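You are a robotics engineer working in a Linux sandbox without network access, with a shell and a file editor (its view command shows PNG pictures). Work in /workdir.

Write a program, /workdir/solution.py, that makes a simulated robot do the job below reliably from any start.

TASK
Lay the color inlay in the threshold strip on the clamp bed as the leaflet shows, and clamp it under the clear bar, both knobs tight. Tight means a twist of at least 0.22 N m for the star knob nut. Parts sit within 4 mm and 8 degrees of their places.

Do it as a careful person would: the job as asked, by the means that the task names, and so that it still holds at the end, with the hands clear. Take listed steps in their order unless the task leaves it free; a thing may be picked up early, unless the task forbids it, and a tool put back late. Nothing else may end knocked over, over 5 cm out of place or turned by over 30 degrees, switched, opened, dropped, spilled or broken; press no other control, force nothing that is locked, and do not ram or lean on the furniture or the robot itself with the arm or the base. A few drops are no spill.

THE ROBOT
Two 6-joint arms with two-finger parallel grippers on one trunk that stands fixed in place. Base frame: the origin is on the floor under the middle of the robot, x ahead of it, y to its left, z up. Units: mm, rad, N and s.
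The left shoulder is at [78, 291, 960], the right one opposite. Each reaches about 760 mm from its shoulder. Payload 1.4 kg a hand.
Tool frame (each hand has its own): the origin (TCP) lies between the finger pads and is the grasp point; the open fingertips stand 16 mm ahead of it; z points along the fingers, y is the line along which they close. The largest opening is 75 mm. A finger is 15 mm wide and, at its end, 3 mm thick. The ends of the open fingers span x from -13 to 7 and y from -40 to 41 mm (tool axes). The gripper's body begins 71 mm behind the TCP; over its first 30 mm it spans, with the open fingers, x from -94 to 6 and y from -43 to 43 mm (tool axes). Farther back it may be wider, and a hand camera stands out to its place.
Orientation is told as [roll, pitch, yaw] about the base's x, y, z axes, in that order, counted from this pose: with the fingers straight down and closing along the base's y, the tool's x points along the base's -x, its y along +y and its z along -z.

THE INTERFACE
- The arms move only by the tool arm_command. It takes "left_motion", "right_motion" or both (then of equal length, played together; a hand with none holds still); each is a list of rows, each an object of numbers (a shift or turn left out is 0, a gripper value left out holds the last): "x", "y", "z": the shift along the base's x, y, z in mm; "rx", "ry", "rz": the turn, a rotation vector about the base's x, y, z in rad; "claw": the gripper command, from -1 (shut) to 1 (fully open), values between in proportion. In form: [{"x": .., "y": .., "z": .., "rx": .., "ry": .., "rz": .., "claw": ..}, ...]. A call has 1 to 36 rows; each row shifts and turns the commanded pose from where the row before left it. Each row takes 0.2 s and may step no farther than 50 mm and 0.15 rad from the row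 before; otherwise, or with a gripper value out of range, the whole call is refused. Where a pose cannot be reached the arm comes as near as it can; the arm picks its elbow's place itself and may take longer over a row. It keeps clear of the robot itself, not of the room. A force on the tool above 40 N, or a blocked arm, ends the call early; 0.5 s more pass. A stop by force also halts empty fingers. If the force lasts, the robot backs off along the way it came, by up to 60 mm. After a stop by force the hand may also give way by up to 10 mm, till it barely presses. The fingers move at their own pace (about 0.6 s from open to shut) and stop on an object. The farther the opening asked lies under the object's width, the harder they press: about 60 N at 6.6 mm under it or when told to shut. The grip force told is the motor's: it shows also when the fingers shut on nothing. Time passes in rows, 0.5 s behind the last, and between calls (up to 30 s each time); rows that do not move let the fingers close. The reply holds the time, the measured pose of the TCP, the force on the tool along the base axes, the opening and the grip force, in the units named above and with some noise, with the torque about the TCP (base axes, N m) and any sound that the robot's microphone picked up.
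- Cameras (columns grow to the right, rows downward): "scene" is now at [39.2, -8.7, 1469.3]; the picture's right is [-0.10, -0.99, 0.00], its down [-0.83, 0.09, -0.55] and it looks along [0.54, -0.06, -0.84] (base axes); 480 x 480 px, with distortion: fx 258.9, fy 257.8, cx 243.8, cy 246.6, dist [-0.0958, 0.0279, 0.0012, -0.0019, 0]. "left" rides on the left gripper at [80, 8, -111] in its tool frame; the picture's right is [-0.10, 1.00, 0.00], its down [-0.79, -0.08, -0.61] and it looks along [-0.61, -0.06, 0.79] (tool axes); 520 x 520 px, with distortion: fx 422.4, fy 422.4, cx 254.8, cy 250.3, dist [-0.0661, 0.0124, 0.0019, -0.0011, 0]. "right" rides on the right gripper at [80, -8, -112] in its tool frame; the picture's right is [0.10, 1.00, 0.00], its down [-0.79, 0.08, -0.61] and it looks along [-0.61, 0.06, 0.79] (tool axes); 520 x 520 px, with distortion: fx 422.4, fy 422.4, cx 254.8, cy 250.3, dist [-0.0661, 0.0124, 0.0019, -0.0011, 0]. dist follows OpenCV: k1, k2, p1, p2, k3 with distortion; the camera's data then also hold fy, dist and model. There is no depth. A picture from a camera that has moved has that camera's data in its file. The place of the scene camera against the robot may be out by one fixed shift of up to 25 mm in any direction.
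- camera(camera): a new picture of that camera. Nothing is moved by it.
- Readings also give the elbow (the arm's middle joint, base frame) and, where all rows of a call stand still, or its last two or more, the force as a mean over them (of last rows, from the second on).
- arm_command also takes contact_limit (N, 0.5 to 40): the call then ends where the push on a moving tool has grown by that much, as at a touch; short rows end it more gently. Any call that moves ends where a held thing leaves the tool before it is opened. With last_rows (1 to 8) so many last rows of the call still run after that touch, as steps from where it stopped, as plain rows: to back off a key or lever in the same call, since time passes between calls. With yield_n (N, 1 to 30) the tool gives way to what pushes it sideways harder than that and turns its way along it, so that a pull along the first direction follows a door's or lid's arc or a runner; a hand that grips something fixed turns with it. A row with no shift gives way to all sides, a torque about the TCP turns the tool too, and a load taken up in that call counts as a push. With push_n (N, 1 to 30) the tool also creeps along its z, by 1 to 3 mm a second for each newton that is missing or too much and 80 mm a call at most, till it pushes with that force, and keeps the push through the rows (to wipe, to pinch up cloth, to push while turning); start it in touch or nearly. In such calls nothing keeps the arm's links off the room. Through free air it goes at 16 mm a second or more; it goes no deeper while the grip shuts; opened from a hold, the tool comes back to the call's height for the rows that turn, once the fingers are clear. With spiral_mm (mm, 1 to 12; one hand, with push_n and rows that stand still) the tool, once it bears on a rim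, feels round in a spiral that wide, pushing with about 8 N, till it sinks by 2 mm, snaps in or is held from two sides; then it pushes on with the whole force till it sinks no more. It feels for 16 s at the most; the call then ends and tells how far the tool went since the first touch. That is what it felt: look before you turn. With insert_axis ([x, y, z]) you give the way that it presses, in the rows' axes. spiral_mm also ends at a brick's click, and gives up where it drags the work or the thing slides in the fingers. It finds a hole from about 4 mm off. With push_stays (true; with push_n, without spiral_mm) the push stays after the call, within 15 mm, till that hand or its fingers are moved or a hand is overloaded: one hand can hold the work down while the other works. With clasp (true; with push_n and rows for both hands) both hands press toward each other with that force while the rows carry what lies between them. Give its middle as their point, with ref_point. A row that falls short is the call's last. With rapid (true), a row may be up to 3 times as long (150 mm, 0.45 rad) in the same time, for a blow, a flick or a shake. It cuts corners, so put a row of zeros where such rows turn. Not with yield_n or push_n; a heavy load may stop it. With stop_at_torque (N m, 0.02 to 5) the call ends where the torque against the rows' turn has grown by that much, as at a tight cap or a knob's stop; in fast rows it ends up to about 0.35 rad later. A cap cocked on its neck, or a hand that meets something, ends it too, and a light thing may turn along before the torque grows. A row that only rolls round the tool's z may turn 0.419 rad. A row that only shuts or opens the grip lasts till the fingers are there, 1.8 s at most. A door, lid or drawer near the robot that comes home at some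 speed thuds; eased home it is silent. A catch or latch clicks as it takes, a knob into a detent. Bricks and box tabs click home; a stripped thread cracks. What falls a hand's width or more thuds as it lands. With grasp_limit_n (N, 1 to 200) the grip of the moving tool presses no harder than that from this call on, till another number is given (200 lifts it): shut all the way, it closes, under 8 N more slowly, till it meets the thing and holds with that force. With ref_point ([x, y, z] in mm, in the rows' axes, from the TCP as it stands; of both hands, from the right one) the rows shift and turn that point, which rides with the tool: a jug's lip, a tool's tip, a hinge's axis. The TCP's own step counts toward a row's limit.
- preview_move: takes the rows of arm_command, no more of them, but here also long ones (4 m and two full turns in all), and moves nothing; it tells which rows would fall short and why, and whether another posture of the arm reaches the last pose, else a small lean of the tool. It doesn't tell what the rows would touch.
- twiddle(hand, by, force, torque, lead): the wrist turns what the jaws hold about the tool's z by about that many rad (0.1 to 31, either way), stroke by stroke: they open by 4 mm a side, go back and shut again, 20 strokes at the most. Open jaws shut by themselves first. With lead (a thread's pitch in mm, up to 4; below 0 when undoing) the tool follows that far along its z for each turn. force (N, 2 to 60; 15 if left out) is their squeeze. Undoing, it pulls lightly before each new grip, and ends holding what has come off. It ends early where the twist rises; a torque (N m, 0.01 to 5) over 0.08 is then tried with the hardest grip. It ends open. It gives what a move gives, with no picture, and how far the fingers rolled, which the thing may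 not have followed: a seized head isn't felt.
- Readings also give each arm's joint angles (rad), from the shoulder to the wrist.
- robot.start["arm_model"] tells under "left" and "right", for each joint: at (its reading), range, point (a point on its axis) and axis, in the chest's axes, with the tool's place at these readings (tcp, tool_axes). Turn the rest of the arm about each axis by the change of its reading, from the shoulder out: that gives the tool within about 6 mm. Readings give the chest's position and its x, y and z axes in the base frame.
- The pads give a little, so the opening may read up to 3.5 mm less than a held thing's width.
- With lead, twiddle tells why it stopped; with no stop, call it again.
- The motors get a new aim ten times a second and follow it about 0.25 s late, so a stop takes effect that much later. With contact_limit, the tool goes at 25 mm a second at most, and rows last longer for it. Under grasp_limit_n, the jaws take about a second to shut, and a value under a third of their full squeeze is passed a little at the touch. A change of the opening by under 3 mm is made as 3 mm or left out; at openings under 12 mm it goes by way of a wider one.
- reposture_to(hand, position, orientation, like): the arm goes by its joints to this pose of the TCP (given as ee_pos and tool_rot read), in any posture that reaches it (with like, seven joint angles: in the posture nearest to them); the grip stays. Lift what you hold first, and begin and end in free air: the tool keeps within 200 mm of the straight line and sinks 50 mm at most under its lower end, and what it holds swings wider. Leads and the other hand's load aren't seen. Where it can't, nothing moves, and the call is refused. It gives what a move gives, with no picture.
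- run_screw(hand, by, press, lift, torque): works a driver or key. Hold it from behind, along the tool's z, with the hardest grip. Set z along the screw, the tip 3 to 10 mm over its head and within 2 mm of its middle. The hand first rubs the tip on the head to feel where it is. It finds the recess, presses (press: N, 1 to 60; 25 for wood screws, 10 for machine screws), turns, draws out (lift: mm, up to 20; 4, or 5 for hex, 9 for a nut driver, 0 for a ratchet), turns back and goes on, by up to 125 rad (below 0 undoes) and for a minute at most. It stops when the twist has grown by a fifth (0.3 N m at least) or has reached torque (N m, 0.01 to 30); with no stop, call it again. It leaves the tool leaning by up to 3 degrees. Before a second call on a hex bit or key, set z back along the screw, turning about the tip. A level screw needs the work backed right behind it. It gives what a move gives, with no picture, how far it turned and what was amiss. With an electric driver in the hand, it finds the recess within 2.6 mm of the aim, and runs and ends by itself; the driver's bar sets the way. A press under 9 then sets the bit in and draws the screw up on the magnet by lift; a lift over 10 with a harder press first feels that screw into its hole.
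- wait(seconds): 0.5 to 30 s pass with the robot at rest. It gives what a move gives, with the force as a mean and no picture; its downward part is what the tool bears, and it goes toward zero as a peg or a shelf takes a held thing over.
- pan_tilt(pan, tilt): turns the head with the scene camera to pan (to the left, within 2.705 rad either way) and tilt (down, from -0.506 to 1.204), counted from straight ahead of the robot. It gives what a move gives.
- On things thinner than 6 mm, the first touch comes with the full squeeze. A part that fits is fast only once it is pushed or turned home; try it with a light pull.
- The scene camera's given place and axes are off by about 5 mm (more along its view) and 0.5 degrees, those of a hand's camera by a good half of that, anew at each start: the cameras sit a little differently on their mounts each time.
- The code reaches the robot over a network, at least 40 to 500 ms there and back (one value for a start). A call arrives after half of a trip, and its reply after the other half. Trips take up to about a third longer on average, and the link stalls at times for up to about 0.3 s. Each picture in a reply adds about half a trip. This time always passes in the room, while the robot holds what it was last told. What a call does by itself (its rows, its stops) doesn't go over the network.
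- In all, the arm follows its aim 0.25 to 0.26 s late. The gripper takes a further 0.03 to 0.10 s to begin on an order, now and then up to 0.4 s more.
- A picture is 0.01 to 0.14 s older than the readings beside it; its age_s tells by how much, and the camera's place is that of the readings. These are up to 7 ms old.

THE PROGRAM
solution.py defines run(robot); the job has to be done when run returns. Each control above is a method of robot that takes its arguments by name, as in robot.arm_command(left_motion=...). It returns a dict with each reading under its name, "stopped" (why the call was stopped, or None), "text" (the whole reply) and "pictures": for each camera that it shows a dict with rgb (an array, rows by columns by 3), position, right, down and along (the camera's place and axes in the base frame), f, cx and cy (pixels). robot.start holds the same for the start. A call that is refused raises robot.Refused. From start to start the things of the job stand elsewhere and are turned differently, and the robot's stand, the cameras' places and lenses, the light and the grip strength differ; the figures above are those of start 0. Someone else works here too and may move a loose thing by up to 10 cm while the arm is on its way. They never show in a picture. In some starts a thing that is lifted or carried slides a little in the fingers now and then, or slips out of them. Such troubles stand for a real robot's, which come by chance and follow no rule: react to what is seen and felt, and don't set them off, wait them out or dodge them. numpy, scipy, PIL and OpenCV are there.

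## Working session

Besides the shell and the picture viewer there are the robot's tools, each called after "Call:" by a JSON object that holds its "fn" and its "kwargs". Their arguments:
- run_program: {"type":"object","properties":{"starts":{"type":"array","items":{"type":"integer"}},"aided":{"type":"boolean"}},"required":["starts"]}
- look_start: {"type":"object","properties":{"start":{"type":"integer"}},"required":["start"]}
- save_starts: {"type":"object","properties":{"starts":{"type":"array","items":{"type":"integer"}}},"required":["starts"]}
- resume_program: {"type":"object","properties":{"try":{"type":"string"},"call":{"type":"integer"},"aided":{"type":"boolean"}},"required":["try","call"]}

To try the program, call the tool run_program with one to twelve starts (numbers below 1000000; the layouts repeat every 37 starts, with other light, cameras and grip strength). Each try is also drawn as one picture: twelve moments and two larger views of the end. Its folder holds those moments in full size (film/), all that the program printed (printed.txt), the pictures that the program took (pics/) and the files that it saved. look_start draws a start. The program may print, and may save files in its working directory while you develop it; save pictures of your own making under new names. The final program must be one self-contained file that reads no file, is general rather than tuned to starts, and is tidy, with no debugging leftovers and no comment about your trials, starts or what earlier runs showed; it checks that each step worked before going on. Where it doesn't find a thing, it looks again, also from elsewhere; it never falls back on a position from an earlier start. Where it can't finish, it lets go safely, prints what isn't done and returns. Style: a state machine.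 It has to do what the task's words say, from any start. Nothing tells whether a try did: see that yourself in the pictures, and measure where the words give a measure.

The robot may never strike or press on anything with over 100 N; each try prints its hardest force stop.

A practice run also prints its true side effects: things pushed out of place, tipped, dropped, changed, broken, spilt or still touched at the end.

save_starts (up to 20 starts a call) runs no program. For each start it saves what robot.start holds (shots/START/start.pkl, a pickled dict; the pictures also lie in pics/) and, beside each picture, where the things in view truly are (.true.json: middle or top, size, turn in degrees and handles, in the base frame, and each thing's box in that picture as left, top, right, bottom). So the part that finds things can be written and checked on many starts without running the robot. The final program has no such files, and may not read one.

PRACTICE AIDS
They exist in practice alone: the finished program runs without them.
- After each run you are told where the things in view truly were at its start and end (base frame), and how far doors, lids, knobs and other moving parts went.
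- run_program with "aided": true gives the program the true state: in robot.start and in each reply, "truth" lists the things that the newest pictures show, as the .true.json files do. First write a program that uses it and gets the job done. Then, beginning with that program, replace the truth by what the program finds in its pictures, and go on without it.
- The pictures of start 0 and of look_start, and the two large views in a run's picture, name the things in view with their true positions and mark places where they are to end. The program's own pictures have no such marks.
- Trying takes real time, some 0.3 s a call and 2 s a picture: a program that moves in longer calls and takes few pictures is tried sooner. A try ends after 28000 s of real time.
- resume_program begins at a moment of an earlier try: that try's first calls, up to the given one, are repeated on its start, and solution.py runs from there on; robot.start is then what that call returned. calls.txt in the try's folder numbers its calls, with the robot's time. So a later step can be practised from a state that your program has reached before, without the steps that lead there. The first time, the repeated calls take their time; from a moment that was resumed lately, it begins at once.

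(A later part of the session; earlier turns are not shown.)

Call:
{"fn": "run_program", "kwargs": {"starts": [0,7,9,10,12,37,44,46,47,49,4,18], "aided": true}}

```text
start 0: the program ran to its end; ended at 781 s after 292 calls; force stops 0; side effects: none; picture: runs/043_start0/film.png
truly, at the start (base frame, mm): grooved threshold strip middle [418.0, -133.0, 758.0], turned 84.0 degrees; blue inlay piece middle [563.0, 237.0, 758.0], turned 37.0 degrees; blue inlay piece middle [561.0, -391.0, 758.0], turned -163.0 degrees; brown inlay piece middle [637.0, -390.0, 758.0], turned -166.0 degrees; brown inlay piece middle [374.0, -341.0, 750.0], turned 48.0 degrees; green inlay piece middle [467.0, -441.0, 758.0], turned 116.0 degrees; green inlay piece middle [408.0, 228.0, 758.0], turned -170.0 degrees; pink inlay piece middle [644.0, 197.0, 758.0], turned -41.0 degrees; pink inlay piece middle [418.0, 326.0, 758.0], turned 1.0 degrees; black inlay piece middle [481.0, 302.0, 758.0], turned -128.0 degrees; black inlay piece middle [498.0, -344.0, 758.0], turned -97.0 degrees; clear pressure bar middle [721.0, -102.0, 755.0], turned 106.0 degrees; star knob nut middle [433.0, 172.0, 763.0], turned -160.0 degrees; star knob nut middle [601.0, -285.0, 763.0], turned -172.0 degrees; inlay parts board middle [547.0, -70.0, 746.0], turned -90.0 degrees; inlay clamp bed middle [567.0, -70.0, 782.0], turned -90.0 degrees
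truly, at the end (base frame, mm): grooved threshold strip middle [418.0, -133.0, 758.0], turned 84.0 degrees; blue inlay piece middle [563.0, 237.0, 758.0], turned 37.0 degrees; blue inlay piece middle [561.0, -391.0, 758.0], turned -163.0 degrees; brown inlay piece middle [637.0, -390.0, 758.0], turned -166.0 degrees; brown inlay piece middle [373.0, -341.0, 750.0], turned 48.0 degrees; green inlay piece middle [467.0, -441.0, 758.0], turned 116.0 degrees; green inlay piece middle [408.0, 228.0, 758.0], turned -170.0 degrees; pink inlay piece middle [644.0, 197.0, 758.0], turned -41.0 degrees; pink inlay piece middle [418.0, 326.0, 758.0], turned 1.0 degrees; black inlay piece middle [481.0, 302.0, 758.0], turned -128.0 degrees; black inlay piece middle [497.0, -344.0, 758.0], turned -97.0 degrees; clear pressure bar middle [719.0, -20.0, 746.0], turned 90.0 degrees; star knob nut middle [433.0, 172.0, 763.0], turned -160.0 degrees; star knob nut middle [601.0, -285.0, 763.0], turned -172.0 degrees
Not done: laying a strip, laying a black piece, laying a black piece, laying a pink piece, laying a pink piece, laying a green piece, laying a green piece, laying a brown piece, laying a brown piece, laying a blue piece, laying a blue piece, laying a bar, laying a knob, laying a knob, tightening the knobs (no grip on the bar is in reach).

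start 7: the program ran to its end; ended at 281 s after 112 calls; force stops 0; side effects: none; picture: runs/043_start7/film.png
truly, at the start (base frame, mm): grooved threshold strip middle [402.0, -93.0, 758.0], turned -90.0 degrees; blue inlay piece middle [562.0, 280.0, 758.0], turned -82.0 degrees; blue inlay piece middle [580.0, -313.0, 758.0], turned -89.0 degrees; brown inlay piece middle [375.0, -295.0, 752.0], turned -105.0 degrees; brown inlay piece middle [545.0, -248.0, 758.0], turned 173.0 degrees; green inlay piece middle [403.0, -352.0, 758.0], turned 98.0 degrees; green inlay piece middle [472.0, 206.0, 758.0], turned 55.0 degrees; pink inlay piece middle [419.0, 371.0, 758.0], turned -177.0 degrees; pink inlay piece middle [472.0, 269.0, 758.0], turned 112.0 degrees; black inlay piece middle [567.0, 390.0, 753.0], turned -4.0 degrees; black inlay piece middle [649.0, -291.0, 758.0], turned -127.0 degrees; clear pressure bar middle [729.0, -85.0, 754.0], turned -77.0 degrees; star knob nut middle [617.0, 303.0, 763.0], turned -93.0 degrees; star knob nut middle [579.0, -389.0, 763.0], turned 59.0 degrees; inlay parts board middle [547.0, -20.0, 746.0], turned -90.0 degrees; inlay clamp bed middle [567.0, -20.0, 782.0], turned -90.0 degrees
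truly, at the end (base frame, mm): grooved threshold strip middle [402.0, -93.0, 758.0], turned -90.0 degrees; blue inlay piece middle [562.0, 280.0, 758.0], turned -82.0 degrees; blue inlay piece middle [580.0, -313.0, 758.0], turned -89.0 degrees; brown inlay piece middle [375.0, -295.0, 751.0], turned -105.0 degrees; brown inlay piece middle [545.0, -248.0, 758.0], turned 173.0 degrees; green inlay piece middle [403.0, -352.0, 758.0], turned 98.0 degrees; green inlay piece middle [472.0, 206.0, 758.0], turned 55.0 degrees; pink inlay piece middle [419.0, 371.0, 758.0], turned -177.0 degrees; pink inlay piece middle [472.0, 269.0, 758.0], turned 112.0 degrees; black inlay piece middle [567.0, 390.0, 753.0], turned -4.0 degrees; black inlay piece middle [649.0, -291.0, 758.0], turned -127.0 degrees; clear pressure bar middle [472.0, -67.0, 758.0], turned -90.0 degrees; star knob nut middle [617.0, 303.0, 763.0], turned -93.0 degrees; star knob nut middle [579.0, -389.0, 763.0], turned 59.0 degrees
Not done: laying a strip, laying a black piece, laying a black piece, laying a pink piece, laying a pink piece, laying a green piece, laying a green piece, laying a brown piece, laying a brown piece, laying a blue piece, laying a blue piece, laying a bar, laying a knob, laying a knob, tightening the knobs (the left arm does not reach there).

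start 9: the program ran to its end; ended at 320 s after 135 calls; force stops 0; side effects: none; picture: runs/043_start9/film.png
truly, at the start (base frame, mm): grooved threshold strip middle [432.0, -58.0, 758.0], turned -80.0 degrees; blue inlay piece middle [574.0, 330.0, 758.0], turned -115.0 degrees; blue inlay piece middle [543.0, -324.0, 758.0], turned 3.0 degrees; brown inlay piece middle [612.0, -340.0, 758.0], turned 84.0 degrees; brown inlay piece middle [372.0, -395.0, 751.0], turned 107.0 degrees; green inlay piece middle [473.0, -398.0, 758.0], turned 121.0 degrees; green inlay piece middle [431.0, 317.0, 758.0], turned 180.0 degrees; pink inlay piece middle [445.0, 392.0, 754.0], turned 29.0 degrees; pink inlay piece middle [660.0, 315.0, 758.0], turned -128.0 degrees; black inlay piece middle [619.0, 243.0, 758.0], turned -127.0 degrees; black inlay piece middle [437.0, -312.0, 758.0], turned -86.0 degrees; clear pressure bar middle [703.0, -180.0, 758.0], turned -104.0 degrees; star knob nut middle [438.0, 243.0, 763.0], turned -67.0 degrees; star knob nut middle [448.0, -249.0, 763.0], turned 6.0 degrees; inlay parts board middle [547.0, -20.0, 746.0], turned -90.0 degrees; inlay clamp bed middle [567.0, -20.0, 782.0], turned -90.0 degrees
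truly, at the end (base frame, mm): grooved threshold strip middle [432.0, -58.0, 758.0], turned -80.0 degrees; blue inlay piece middle [574.0, 330.0, 758.0], turned -115.0 degrees; blue inlay piece middle [514.0, -315.0, 758.0], turned 2.0 degrees; brown inlay piece middle [561.0, -346.0, 758.0], turned -114.0 degrees; brown inlay piece middle [372.0, -395.0, 751.0], turned 107.0 degrees; green inlay piece middle [473.0, -398.0, 758.0], turned 121.0 degrees; green inlay piece middle [431.0, 317.0, 758.0], turned 179.0 degrees; pink inlay piece middle [445.0, 392.0, 754.0], turned 29.0 degrees; pink inlay piece middle [660.0, 315.0, 758.0], turned -128.0 degrees; black inlay piece middle [619.0, 243.0, 758.0], turned -127.0 degrees; black inlay piece middle [437.0, -312.0, 758.0], turned -86.0 degrees; clear pressure bar middle [471.0, -143.0, 774.0], turned -138.0 degrees; star knob nut middle [438.0, 243.0, 763.0], turned -67.0 degrees; star knob nut middle [448.0, -249.0, 763.0], turned 6.0 degrees
Not done: laying a strip, laying a black piece, laying a black piece, laying a pink piece, laying a pink piece, laying a green piece, laying a green piece, laying a brown piece, laying a brown piece, laying a blue piece, laying a blue piece, laying a bar, laying a knob, laying a knob, tightening the knobs (there is no place to put the bar down).

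start 10: the program ran to its end; ended at 1058 s after 368 calls; force stops 0; side effects: none; picture: runs/043_start10/film.png
truly, at the start (base frame, mm): grooved threshold strip middle [452.0, -20.0, 758.0], turned -90.0 degrees; blue inlay piece middle [381.0, -411.0, 752.0], turned 38.0 degrees; brown inlay piece middle [416.0, -292.0, 758.0], turned 12.0 degrees; brown inlay piece middle [563.0, -347.0, 758.0], turned -117.0 degrees; green inlay piece middle [425.0, -220.0, 758.0], turned 163.0 degrees; green inlay piece middle [604.0, 277.0, 758.0], turned -134.0 degrees; pink inlay piece middle [491.0, 348.0, 758.0], turned -49.0 degrees; pink inlay piece middle [429.0, 324.0, 758.0], turned -101.0 degrees; black inlay piece middle [426.0, 210.0, 758.0], turned -118.0 degrees; black inlay piece middle [521.0, -445.0, 746.0], turned -170.0 degrees; clear pressure bar middle [726.0, -6.0, 755.0], turned 105.0 degrees; star knob nut middle [601.0, 205.0, 763.0], turned -102.0 degrees; star knob nut middle [568.0, -265.0, 763.0], turned 110.0 degrees; inlay parts board middle [547.0, -20.0, 746.0], turned -90.0 degrees; inlay clamp bed middle [567.0, -20.0, 782.0], turned -90.0 degrees
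truly, at the end (base frame, mm): grooved threshold strip middle [452.0, -20.0, 758.0], turned -90.0 degrees; blue inlay piece middle [573.0, 377.0, 758.0], turned 104.0 degrees; blue inlay piece middle [381.0, -411.0, 752.0], turned 36.0 degrees; brown inlay piece middle [416.0, -292.0, 758.0], turned 12.0 degrees; brown inlay piece middle [563.0, -347.0, 758.0], turned -117.0 degrees; green inlay piece middle [425.0, -220.0, 758.0], turned 163.0 degrees; green inlay piece middle [604.0, 277.0, 758.0], turned -134.0 degrees; pink inlay piece middle [491.0, 348.0, 758.0], turned -49.0 degrees; pink inlay piece middle [429.0, 324.0, 758.0], turned -101.0 degrees; black inlay piece middle [426.0, 210.0, 758.0], turned -118.0 degrees; black inlay piece middle [521.0, -445.0, 746.0], turned -170.0 degrees; clear pressure bar middle [719.0, -8.0, 746.0], turned 90.0 degrees; star knob nut middle [601.0, 205.0, 763.0], turned -102.0 degrees; star knob nut middle [568.0, -265.0, 763.0], turned 110.0 degrees
Not done: laying a strip, laying a black piece, laying a black piece, laying a pink piece, laying a pink piece, laying a green piece, laying a green piece, laying a brown piece, laying a brown piece, laying a blue piece, laying a blue piece, laying a bar, laying a knob, laying a knob, tightening the knobs (no grip on the bar is in reach).

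start 12: the program ran to its end; ended at 829 s after 326 calls; force stops 0; side effects: none; picture: runs/043_start12/film.png
truly, at the start (base frame, mm): grooved threshold strip middle [452.0, -70.0, 758.0], turned -90.0 degrees; blue inlay piece middle [420.0, 288.0, 758.0], turned -120.0 degrees; blue inlay piece middle [395.0, -277.0, 758.0], turned -142.0 degrees; brown inlay piece middle [432.0, -485.0, 746.0], turned -59.0 degrees; brown inlay piece middle [512.0, -371.0, 758.0], turned -25.0 degrees; green inlay piece middle [517.0, -293.0, 758.0], turned 71.0 degrees; green inlay piece middle [540.0, 286.0, 758.0], turned 97.0 degrees; pink inlay piece middle [438.0, 159.0, 758.0], turned 71.0 degrees; pink inlay piece middle [504.0, 156.0, 758.0], turned -117.0 degrees; black inlay piece middle [488.0, 327.0, 758.0], turned -171.0 degrees; black inlay piece middle [589.0, -303.0, 758.0], turned -38.0 degrees; clear pressure bar middle [710.0, -232.0, 757.0], turned 70.0 degrees; star knob nut middle [462.0, 219.0, 763.0], turned -180.0 degrees; star knob nut middle [521.0, -432.0, 763.0], turned 133.0 degrees; inlay parts board middle [547.0, -70.0, 746.0], turned -90.0 degrees; inlay clamp bed middle [567.0, -70.0, 782.0], turned -90.0 degrees
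truly, at the end (base frame, mm): grooved threshold strip middle [452.0, -70.0, 758.0], turned -90.0 degrees; blue inlay piece middle [420.0, 288.0, 758.0], turned -120.0 degrees; blue inlay piece middle [395.0, -277.0, 758.0], turned -142.0 degrees; brown inlay piece middle [432.0, -485.0, 746.0], turned -59.0 degrees; brown inlay piece middle [512.0, -371.0, 758.0], turned -25.0 degrees; green inlay piece middle [517.0, -293.0, 758.0], turned 71.0 degrees; green inlay piece middle [540.0, 286.0, 758.0], turned 97.0 degrees; pink inlay piece middle [438.0, 159.0, 758.0], turned 71.0 degrees; pink inlay piece middle [504.0, 156.0, 758.0], turned -117.0 degrees; black inlay piece middle [488.0, 327.0, 758.0], turned -171.0 degrees; black inlay piece middle [589.0, -303.0, 758.0], turned -38.0 degrees; clear pressure bar middle [756.0, -131.0, 746.0], turned 87.0 degrees; star knob nut middle [462.0, 219.0, 763.0], turned -180.0 degrees; star knob nut middle [521.0, -432.0, 763.0], turned 133.0 degrees
Not done: laying a strip, laying a black piece, laying a black piece, laying a pink piece, laying a pink piece, laying a green piece, laying a green piece, laying a brown piece, laying a brown piece, laying a blue piece, laying a blue piece, laying a bar, laying a knob, laying a knob, tightening the knobs (no grip on the bar is in reach).

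start 37: the program ran to its end; ended at 902 s after 303 calls; force stops 0; side effects: none; picture: runs/043_start37/film.png
truly, at the start (base frame, mm): grooved threshold strip middle [418.0, -133.0, 758.0], turned 84.0 degrees; blue inlay piece middle [563.0, 237.0, 758.0], turned 37.0 degrees; blue inlay piece middle [561.0, -391.0, 758.0], turned -163.0 degrees; brown inlay piece middle [637.0, -390.0, 758.0], turned -166.0 degrees; brown inlay piece middle [374.0, -341.0, 750.0], turned 48.0 degrees; green inlay piece middle [467.0, -441.0, 758.0], turned 116.0 degrees; green inlay piece middle [408.0, 228.0, 758.0], turned -170.0 degrees; pink inlay piece middle [644.0, 197.0, 758.0], turned -41.0 degrees; pink inlay piece middle [418.0, 326.0, 758.0], turned 1.0 degrees; black inlay piece middle [481.0, 302.0, 758.0], turned -128.0 degrees; black inlay piece middle [498.0, -344.0, 758.0], turned -97.0 degrees; clear pressure bar middle [721.0, -102.0, 755.0], turned 106.0 degrees; star knob nut middle [433.0, 172.0, 763.0], turned -160.0 degrees; star knob nut middle [601.0, -285.0, 763.0], turned -172.0 degrees; inlay parts board middle [547.0, -70.0, 746.0], turned -90.0 degrees; inlay clamp bed middle [567.0, -70.0, 782.0], turned -90.0 degrees
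truly, at the end (base frame, mm): grooved threshold strip middle [418.0, -133.0, 758.0], turned 84.0 degrees; blue inlay piece middle [563.0, 237.0, 758.0], turned 37.0 degrees; blue inlay piece middle [561.0, -391.0, 758.0], turned -163.0 degrees; brown inlay piece middle [637.0, -390.0, 758.0], turned -166.0 degrees; brown inlay piece middle [373.0, -341.0, 750.0], turned 48.0 degrees; green inlay piece middle [467.0, -441.0, 758.0], turned 116.0 degrees; green inlay piece middle [408.0, 228.0, 758.0], turned -170.0 degrees; pink inlay piece middle [644.0, 197.0, 758.0], turned -41.0 degrees; pink inlay piece middle [418.0, 326.0, 758.0], turned 1.0 degrees; black inlay piece middle [481.0, 302.0, 758.0], turned -128.0 degrees; black inlay piece middle [497.0, -344.0, 758.0], turned -97.0 degrees; clear pressure bar middle [719.0, -20.0, 746.0], turned 90.0 degrees; star knob nut middle [433.0, 172.0, 763.0], turned -160.0 degrees; star knob nut middle [601.0, -285.0, 763.0], turned -172.0 degrees
Not done: laying a strip, laying a black piece, laying a black piece, laying a pink piece, laying a pink piece, laying a green piece, laying a green piece, laying a brown piece, laying a brown piece, laying a blue piece, laying a blue piece, laying a bar, laying a knob, laying a knob, tightening the knobs (no grip on the bar is in reach).

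start 44: the program ran to its end; ended at 707 s after 262 calls; force stops 1, the hardest at 47 N; side effects: none; picture: runs/043_start44/film.png
truly, at the start (base frame, mm): grooved threshold strip middle [402.0, -93.0, 758.0], turned -90.0 degrees; blue inlay piece middle [562.0, 280.0, 758.0], turned -82.0 degrees; blue inlay piece middle [580.0, -313.0, 758.0], turned -89.0 degrees; brown inlay piece middle [375.0, -295.0, 752.0], turned -105.0 degrees; brown inlay piece middle [545.0, -248.0, 758.0], turned 173.0 degrees; green inlay piece middle [403.0, -352.0, 758.0], turned 98.0 degrees; green inlay piece middle [472.0, 206.0, 758.0], turned 55.0 degrees; pink inlay piece middle [419.0, 371.0, 758.0], turned -177.0 degrees; pink inlay piece middle [472.0, 269.0, 758.0], turned 112.0 degrees; black inlay piece middle [567.0, 390.0, 753.0], turned -4.0 degrees; black inlay piece middle [649.0, -291.0, 758.0], turned -127.0 degrees; clear pressure bar middle [729.0, -85.0, 754.0], turned -77.0 degrees; star knob nut middle [617.0, 303.0, 763.0], turned -93.0 degrees; star knob nut middle [579.0, -389.0, 763.0], turned 59.0 degrees
truly, at the end (base frame, mm): grooved threshold strip middle [402.0, -93.0, 758.0], turned -90.0 degrees; blue inlay piece middle [562.0, 280.0, 758.0], turned -82.0 degrees; blue inlay piece middle [580.0, -313.0, 758.0], turned -89.0 degrees; brown inlay piece middle [371.0, -294.0, 746.0], turned -105.0 degrees; brown inlay piece middle [545.0, -248.0, 758.0], turned 173.0 degrees; green inlay piece middle [403.0, -352.0, 758.0], turned 98.0 degrees; green inlay piece middle [472.0, 206.0, 758.0], turned 55.0 degrees; pink inlay piece middle [419.0, 371.0, 758.0], turned -177.0 degrees; pink inlay piece middle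 [472.0, 269.0, 758.0], turned 112.0 degrees; black inlay piece middle [567.0, 391.0, 753.0], turned -2.0 degrees; black inlay piece middle [649.0, -290.0, 758.0], turned -127.0 degrees; clear pressure bar middle [633.0, -78.0, 758.0], turned -90.0 degrees; star knob nut middle [617.0, 303.0, 763.0], turned -93.0 degrees; star knob nut middle [579.0, -389.0, 763.0], turned 59.0 degrees
Not done: laying a strip, laying a black piece, laying a black piece, laying a pink piece, laying a pink piece, laying a green piece, laying a green piece, laying a brown piece, laying a brown piece, laying a blue piece, laying a blue piece, laying a bar, laying a knob, laying a knob, tightening the knobs (no grip on the bar is in reach).

start 46: the program ran to its end; ended at 507 s after 191 calls; force stops 0; side effects: none; picture: runs/043_start46/film.png
truly, at the start (base frame, mm): grooved threshold strip middle [432.0, -58.0, 758.0], turned -80.0 degrees; blue inlay piece middle [543.0, -324.0, 758.0], turned 3.0 degrees; brown inlay piece middle [612.0, -340.0, 758.0], turned 84.0 degrees; brown inlay piece middle [372.0, -395.0, 751.0], turned 107.0 degrees; green inlay piece middle [473.0, -398.0, 758.0], turned 121.0 degrees; green inlay piece middle [431.0, 317.0, 758.0], turned 180.0 degrees; pink inlay piece middle [445.0, 392.0, 754.0], turned 29.0 degrees; pink inlay piece middle [660.0, 315.0, 758.0], turned -128.0 degrees; black inlay piece middle [619.0, 244.0, 758.0], turned -127.0 degrees; black inlay piece middle [437.0, -312.0, 758.0], turned -86.0 degrees; clear pressure bar middle [703.0, -180.0, 758.0], turned -104.0 degrees; star knob nut middle [438.0, 243.0, 763.0], turned -67.0 degrees; star knob nut middle [448.0, -249.0, 763.0], turned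 6.0 degrees; inlay parts board middle [547.0, -20.0, 746.0], turned -90.0 degrees; inlay clamp bed middle [567.0, -20.0, 782.0], turned -90.0 degrees
truly, at the end (base frame, mm): grooved threshold strip middle [432.0, -58.0, 758.0], turned -80.0 degrees; blue inlay piece middle [574.0, 330.0, 758.0], turned -115.0 degrees; blue inlay piece middle [543.0, -324.0, 758.0], turned 3.0 degrees; brown inlay piece middle [594.0, -339.0, 758.0], turned 141.0 degrees; brown inlay piece middle [372.0, -395.0, 751.0], turned 107.0 degrees; green inlay piece middle [473.0, -398.0, 758.0], turned 121.0 degrees; green inlay piece middle [431.0, 317.0, 758.0], turned 180.0 degrees; pink inlay piece middle [445.0, 393.0, 754.0], turned 28.0 degrees; pink inlay piece middle [660.0, 315.0, 758.0], turned -128.0 degrees; black inlay piece middle [619.0, 244.0, 758.0], turned -127.0 degrees; black inlay piece middle [437.0, -312.0, 758.0], turned -86.0 degrees; clear pressure bar middle [510.0, -191.0, 781.0], turned -113.0 degrees; star knob nut middle [438.0, 243.0, 763.0], turned -67.0 degrees; star knob nut middle [451.0, -252.0, 766.0], turned 9.0 degrees
Not done: laying a strip, laying a black piece, laying a black piece, laying a pink piece, laying a pink piece, laying a green piece, laying a green piece, laying a brown piece, laying a brown piece, laying a blue piece, laying a blue piece, laying a bar, laying a knob, laying a knob, tightening the knobs (there is no place to put the bar down).

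start 47: the program ran to its end; ended at 573 s after 215 calls; force stops 0; side effects: none; picture: runs/043_start47/film.png
truly, at the start (base frame, mm): grooved threshold strip middle [452.0, -20.0, 758.0], turned -90.0 degrees; blue inlay piece middle [381.0, -411.0, 752.0], turned 38.0 degrees; brown inlay piece middle [416.0, -292.0, 758.0], turned 12.0 degrees; brown inlay piece middle [563.0, -347.0, 758.0], turned -117.0 degrees; green inlay piece middle [425.0, -220.0, 758.0], turned 163.0 degrees; green inlay piece middle [604.0, 277.0, 758.0], turned -134.0 degrees; pink inlay piece middle [491.0, 348.0, 758.0], turned -49.0 degrees; pink inlay piece middle [429.0, 324.0, 758.0], turned -101.0 degrees; black inlay piece middle [426.0, 210.0, 758.0], turned -118.0 degrees; black inlay piece middle [521.0, -445.0, 746.0], turned -170.0 degrees; clear pressure bar middle [726.0, -6.0, 755.0], turned 105.0 degrees; star knob nut middle [601.0, 205.0, 763.0], turned -102.0 degrees; star knob nut middle [568.0, -265.0, 763.0], turned 110.0 degrees; inlay parts board middle [547.0, -20.0, 746.0], turned -90.0 degrees; inlay clamp bed middle [567.0, -20.0, 782.0], turned -90.0 degrees
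truly, at the end (base frame, mm): grooved threshold strip middle [450.0, -20.0, 758.0], turned -90.0 degrees; blue inlay piece middle [571.0, 377.0, 758.0], turned 104.0 degrees; blue inlay piece middle [379.0, -411.0, 751.0], turned 32.0 degrees; brown inlay piece middle [414.0, -292.0, 758.0], turned 12.0 degrees; brown inlay piece middle [562.0, -347.0, 758.0], turned -117.0 degrees; green inlay piece middle [423.0, -220.0, 758.0], turned 163.0 degrees; green inlay piece middle [602.0, 277.0, 758.0], turned -133.0 degrees; pink inlay piece middle [489.0, 348.0, 758.0], turned -49.0 degrees; pink inlay piece middle [427.0, 324.0, 758.0], turned -101.0 degrees; black inlay piece middle [425.0, 210.0, 758.0], turned -118.0 degrees; black inlay piece middle [521.0, -445.0, 746.0], turned -170.0 degrees; clear pressure bar middle [752.0, -9.0, 746.0], turned 78.0 degrees; star knob nut middle [598.0, 205.0, 763.0], turned -102.0 degrees; star knob nut middle [566.0, -265.0, 763.0], turned 110.0 degrees
Not done: laying a strip, laying a black piece, laying a black piece, laying a pink piece, laying a pink piece, laying a green piece, laying a green piece, laying a brown piece, laying a brown piece, laying a blue piece, laying a blue piece, laying a bar, laying a knob, laying a knob, tightening the knobs (no finger reaches there).

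start 49: the program ran to its end; ended at 318 s after 134 calls; force stops 0; side effects: il blue on the floor; picture: runs/043_start49/film.png
truly, at the start (base frame, mm): grooved threshold strip middle [452.0, -70.0, 758.0], turned -90.0 degrees; blue inlay piece middle [420.0, 288.0, 758.0], turned -120.0 degrees; blue inlay piece middle [395.0, -277.0, 758.0], turned -142.0 degrees; brown inlay piece middle [432.0, -485.0, 746.0], turned -59.0 degrees; brown inlay piece middle [512.0, -371.0, 758.0], turned -25.0 degrees; green inlay piece middle [517.0, -293.0, 758.0], turned 71.0 degrees; green inlay piece middle [540.0, 286.0, 758.0], turned 97.0 degrees; pink inlay piece middle [438.0, 159.0, 758.0], turned 71.0 degrees; pink inlay piece middle [504.0, 156.0, 758.0], turned -117.0 degrees; black inlay piece middle [488.0, 326.0, 758.0], turned -172.0 degrees; black inlay piece middle [589.0, -303.0, 758.0], turned -38.0 degrees; clear pressure bar middle [710.0, -232.0, 757.0], turned 70.0 degrees; star knob nut middle [462.0, 219.0, 763.0], turned -180.0 degrees; star knob nut middle [521.0, -432.0, 763.0], turned 133.0 degrees; inlay parts board middle [547.0, -70.0, 746.0], turned -90.0 degrees; inlay clamp bed middle [567.0, -70.0, 782.0], turned -90.0 degrees
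truly, at the end (base frame, mm): grooved threshold strip middle [452.0, -70.0, 758.0], turned -90.0 degrees; blue inlay piece middle [420.0, 288.0, 758.0], turned -120.0 degrees; blue inlay piece middle [382.0, -207.0, 11.0], turned -172.0 degrees; brown inlay piece middle [432.0, -485.0, 746.0], turned -59.0 degrees; brown inlay piece middle [512.0, -371.0, 758.0], turned -25.0 degrees; green inlay piece middle [517.0, -293.0, 758.0], turned 71.0 degrees; green inlay piece middle [540.0, 286.0, 758.0], turned 97.0 degrees; pink inlay piece middle [438.0, 159.0, 758.0], turned 71.0 degrees; pink inlay piece middle [504.0, 156.0, 758.0], turned -117.0 degrees; black inlay piece middle [488.0, 326.0, 758.0], turned -171.0 degrees; black inlay piece middle [589.0, -303.0, 758.0], turned -38.0 degrees; clear pressure bar middle [466.0, -229.0, 770.0], turned 56.0 degrees; star knob nut middle [462.0, 219.0, 763.0], turned -180.0 degrees; star knob nut middle [521.0, -432.0, 763.0], turned 133.0 degrees
Not done: laying a strip, laying a black piece, laying a black piece, laying a pink piece, laying a pink piece, laying a green piece, laying a green piece, laying a brown piece, laying a brown piece, laying a blue piece, laying a blue piece, laying a bar, laying a knob, laying a knob, tightening the knobs (there is no place to put the bar down).

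start 4: the program ran to its end; ended at 752 s after 269 calls; force stops 0; side effects: none; picture: runs/043_start4/film.png
truly, at the start (base frame, mm): grooved threshold strip middle [258.0, -49.0, 758.0], turned 96.0 degrees; blue inlay piece middle [252.0, 296.0, 758.0], turned 8.0 degrees; blue inlay piece middle [358.0, -499.0, 746.0], turned -15.0 degrees; brown inlay piece middle [425.0, -305.0, 758.0], turned 155.0 degrees; brown inlay piece middle [503.0, -394.0, 758.0], turned 75.0 degrees; green inlay piece middle [263.0, -491.0, 750.0], turned 44.0 degrees; green inlay piece middle [442.0, 234.0, 758.0], turned -112.0 degrees; pink inlay piece middle [466.0, 305.0, 758.0], turned 112.0 degrees; pink inlay piece middle [327.0, 169.0, 758.0], turned -36.0 degrees; black inlay piece middle [386.0, 326.0, 758.0], turned -52.0 degrees; black inlay piece middle [322.0, -363.0, 758.0], turned 138.0 degrees; clear pressure bar middle [578.0, 71.0, 755.0], turned 72.0 degrees; star knob nut middle [412.0, 173.0, 763.0], turned -76.0 degrees; star knob nut middle [413.0, -391.0, 763.0], turned -113.0 degrees; inlay clamp bed middle [417.0, -70.0, 782.0], turned -90.0 degrees; inlay parts board middle [397.0, -70.0, 746.0], turned -90.0 degrees
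truly, at the end (base frame, mm): grooved threshold strip middle [258.0, -49.0, 758.0], turned 96.0 degrees; blue inlay piece middle [252.0, 296.0, 758.0], turned 8.0 degrees; blue inlay piece middle [358.0, -499.0, 746.0], turned -15.0 degrees; brown inlay piece middle [425.0, -305.0, 758.0], turned 155.0 degrees; brown inlay piece middle [503.0, -394.0, 758.0], turned 76.0 degrees; green inlay piece middle [263.0, -491.0, 750.0], turned 44.0 degrees; green inlay piece middle [442.0, 234.0, 758.0], turned -112.0 degrees; pink inlay piece middle [466.0, 305.0, 758.0], turned 112.0 degrees; pink inlay piece middle [327.0, 169.0, 758.0], turned -36.0 degrees; black inlay piece middle [386.0, 326.0, 758.0], turned -52.0 degrees; black inlay piece middle [322.0, -363.0, 758.0], turned 138.0 degrees; clear pressure bar middle [569.0, -22.0, 746.0], turned 90.0 degrees; star knob nut middle [412.0, 173.0, 763.0], turned -76.0 degrees; star knob nut middle [413.0, -391.0, 763.0], turned -113.0 degrees; towel middle [583.0, 455.0, 763.0], its own corners [[664.0, 477.0, 761.0], [506.0, 523.0, 745.0], [493.0, 442.0, 745.0], [663.0, 393.0, 779.0]], 23% lying open; towel tub middle [582.0, 458.0, 770.0], turned -90.0 degrees
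Not done: laying a strip, laying a black piece, laying a black piece, laying a pink piece, laying a pink piece, laying a green piece, laying a green piece, laying a brown piece, laying a brown piece, laying a blue piece, laying a blue piece, laying a bar, laying a knob, laying a knob, tightening the knobs (no grip on the bar is in reach).

start 18: the program ran to its end; ended at 163 s after 64 calls; force stops 0; side effects: none; picture: runs/043_start18/film.png
truly, at the start (base frame, mm): grooved threshold strip middle [299.0, 105.0, 758.0], turned -86.0 degrees; blue inlay piece middle [323.0, 453.0, 758.0], turned -41.0 degrees; blue inlay piece middle [622.0, -116.0, 746.0], turned 180.0 degrees; brown inlay piece middle [421.0, -349.0, 746.0], turned 169.0 degrees; brown inlay piece middle [316.0, -368.0, 746.0], turned -30.0 degrees; green inlay piece middle [533.0, -266.0, 758.0], turned -69.0 degrees; green inlay piece middle [407.0, 310.0, 758.0], turned -85.0 degrees; pink inlay piece middle [407.0, 375.0, 758.0], turned -90.0 degrees; pink inlay piece middle [307.0, 322.0, 758.0], turned -152.0 degrees; black inlay piece middle [493.0, -163.0, 758.0], turned -20.0 degrees; clear pressure bar middle [634.0, 78.0, 754.0], turned -74.0 degrees; star knob nut middle [477.0, 366.0, 763.0], turned -1.0 degrees; star knob nut middle [328.0, -301.0, 763.0], turned 162.0 degrees; inlay clamp bed middle [467.0, 80.0, 782.0], turned -90.0 degrees; inlay parts board middle [447.0, 80.0, 746.0], turned -90.0 degrees; folded crew t-shirt middle [471.0, -709.0, 769.0], turned -89.0 degrees
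truly, at the end (base frame, mm): grooved threshold strip middle [299.0, 105.0, 758.0], turned -86.0 degrees; blue inlay piece middle [323.0, 453.0, 758.0], turned -41.0 degrees; blue inlay piece middle [622.0, -116.0, 746.0], turned 180.0 degrees; brown inlay piece middle [421.0, -349.0, 746.0], turned 169.0 degrees; brown inlay piece middle [316.0, -368.0, 746.0], turned -30.0 degrees; green inlay piece middle [533.0, -266.0, 758.0], turned -69.0 degrees; green inlay piece middle [407.0, 310.0, 758.0], turned -85.0 degrees; pink inlay piece middle [407.0, 375.0, 758.0], turned -90.0 degrees; pink inlay piece middle [307.0, 322.0, 758.0], turned -152.0 degrees; black inlay piece middle [551.0, 406.0, 758.0], turned 124.0 degrees; black inlay piece middle [493.0, -163.0, 758.0], turned -20.0 degrees; clear pressure bar middle [367.0, -9.0, 758.0], turned -89.0 degrees; star knob nut middle [477.0, 366.0, 763.0], turned -1.0 degrees; star knob nut middle [328.0, -301.0, 763.0], turned 162.0 degrees; folded crew t-shirt middle [471.0, -709.0, 769.0], turned -89.0 degrees; folded crew t-shirt middle [488.0, -704.0, 749.0], turned -91.0 degrees
Not done: laying a strip, laying a black piece, laying a black piece, laying a pink piece, laying a pink piece, laying a green piece, laying a green piece, laying a brown piece, laying a brown piece, laying a blue piece, laying a blue piece, laying a bar, laying a knob, laying a knob, tightening the knobs (None).
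```

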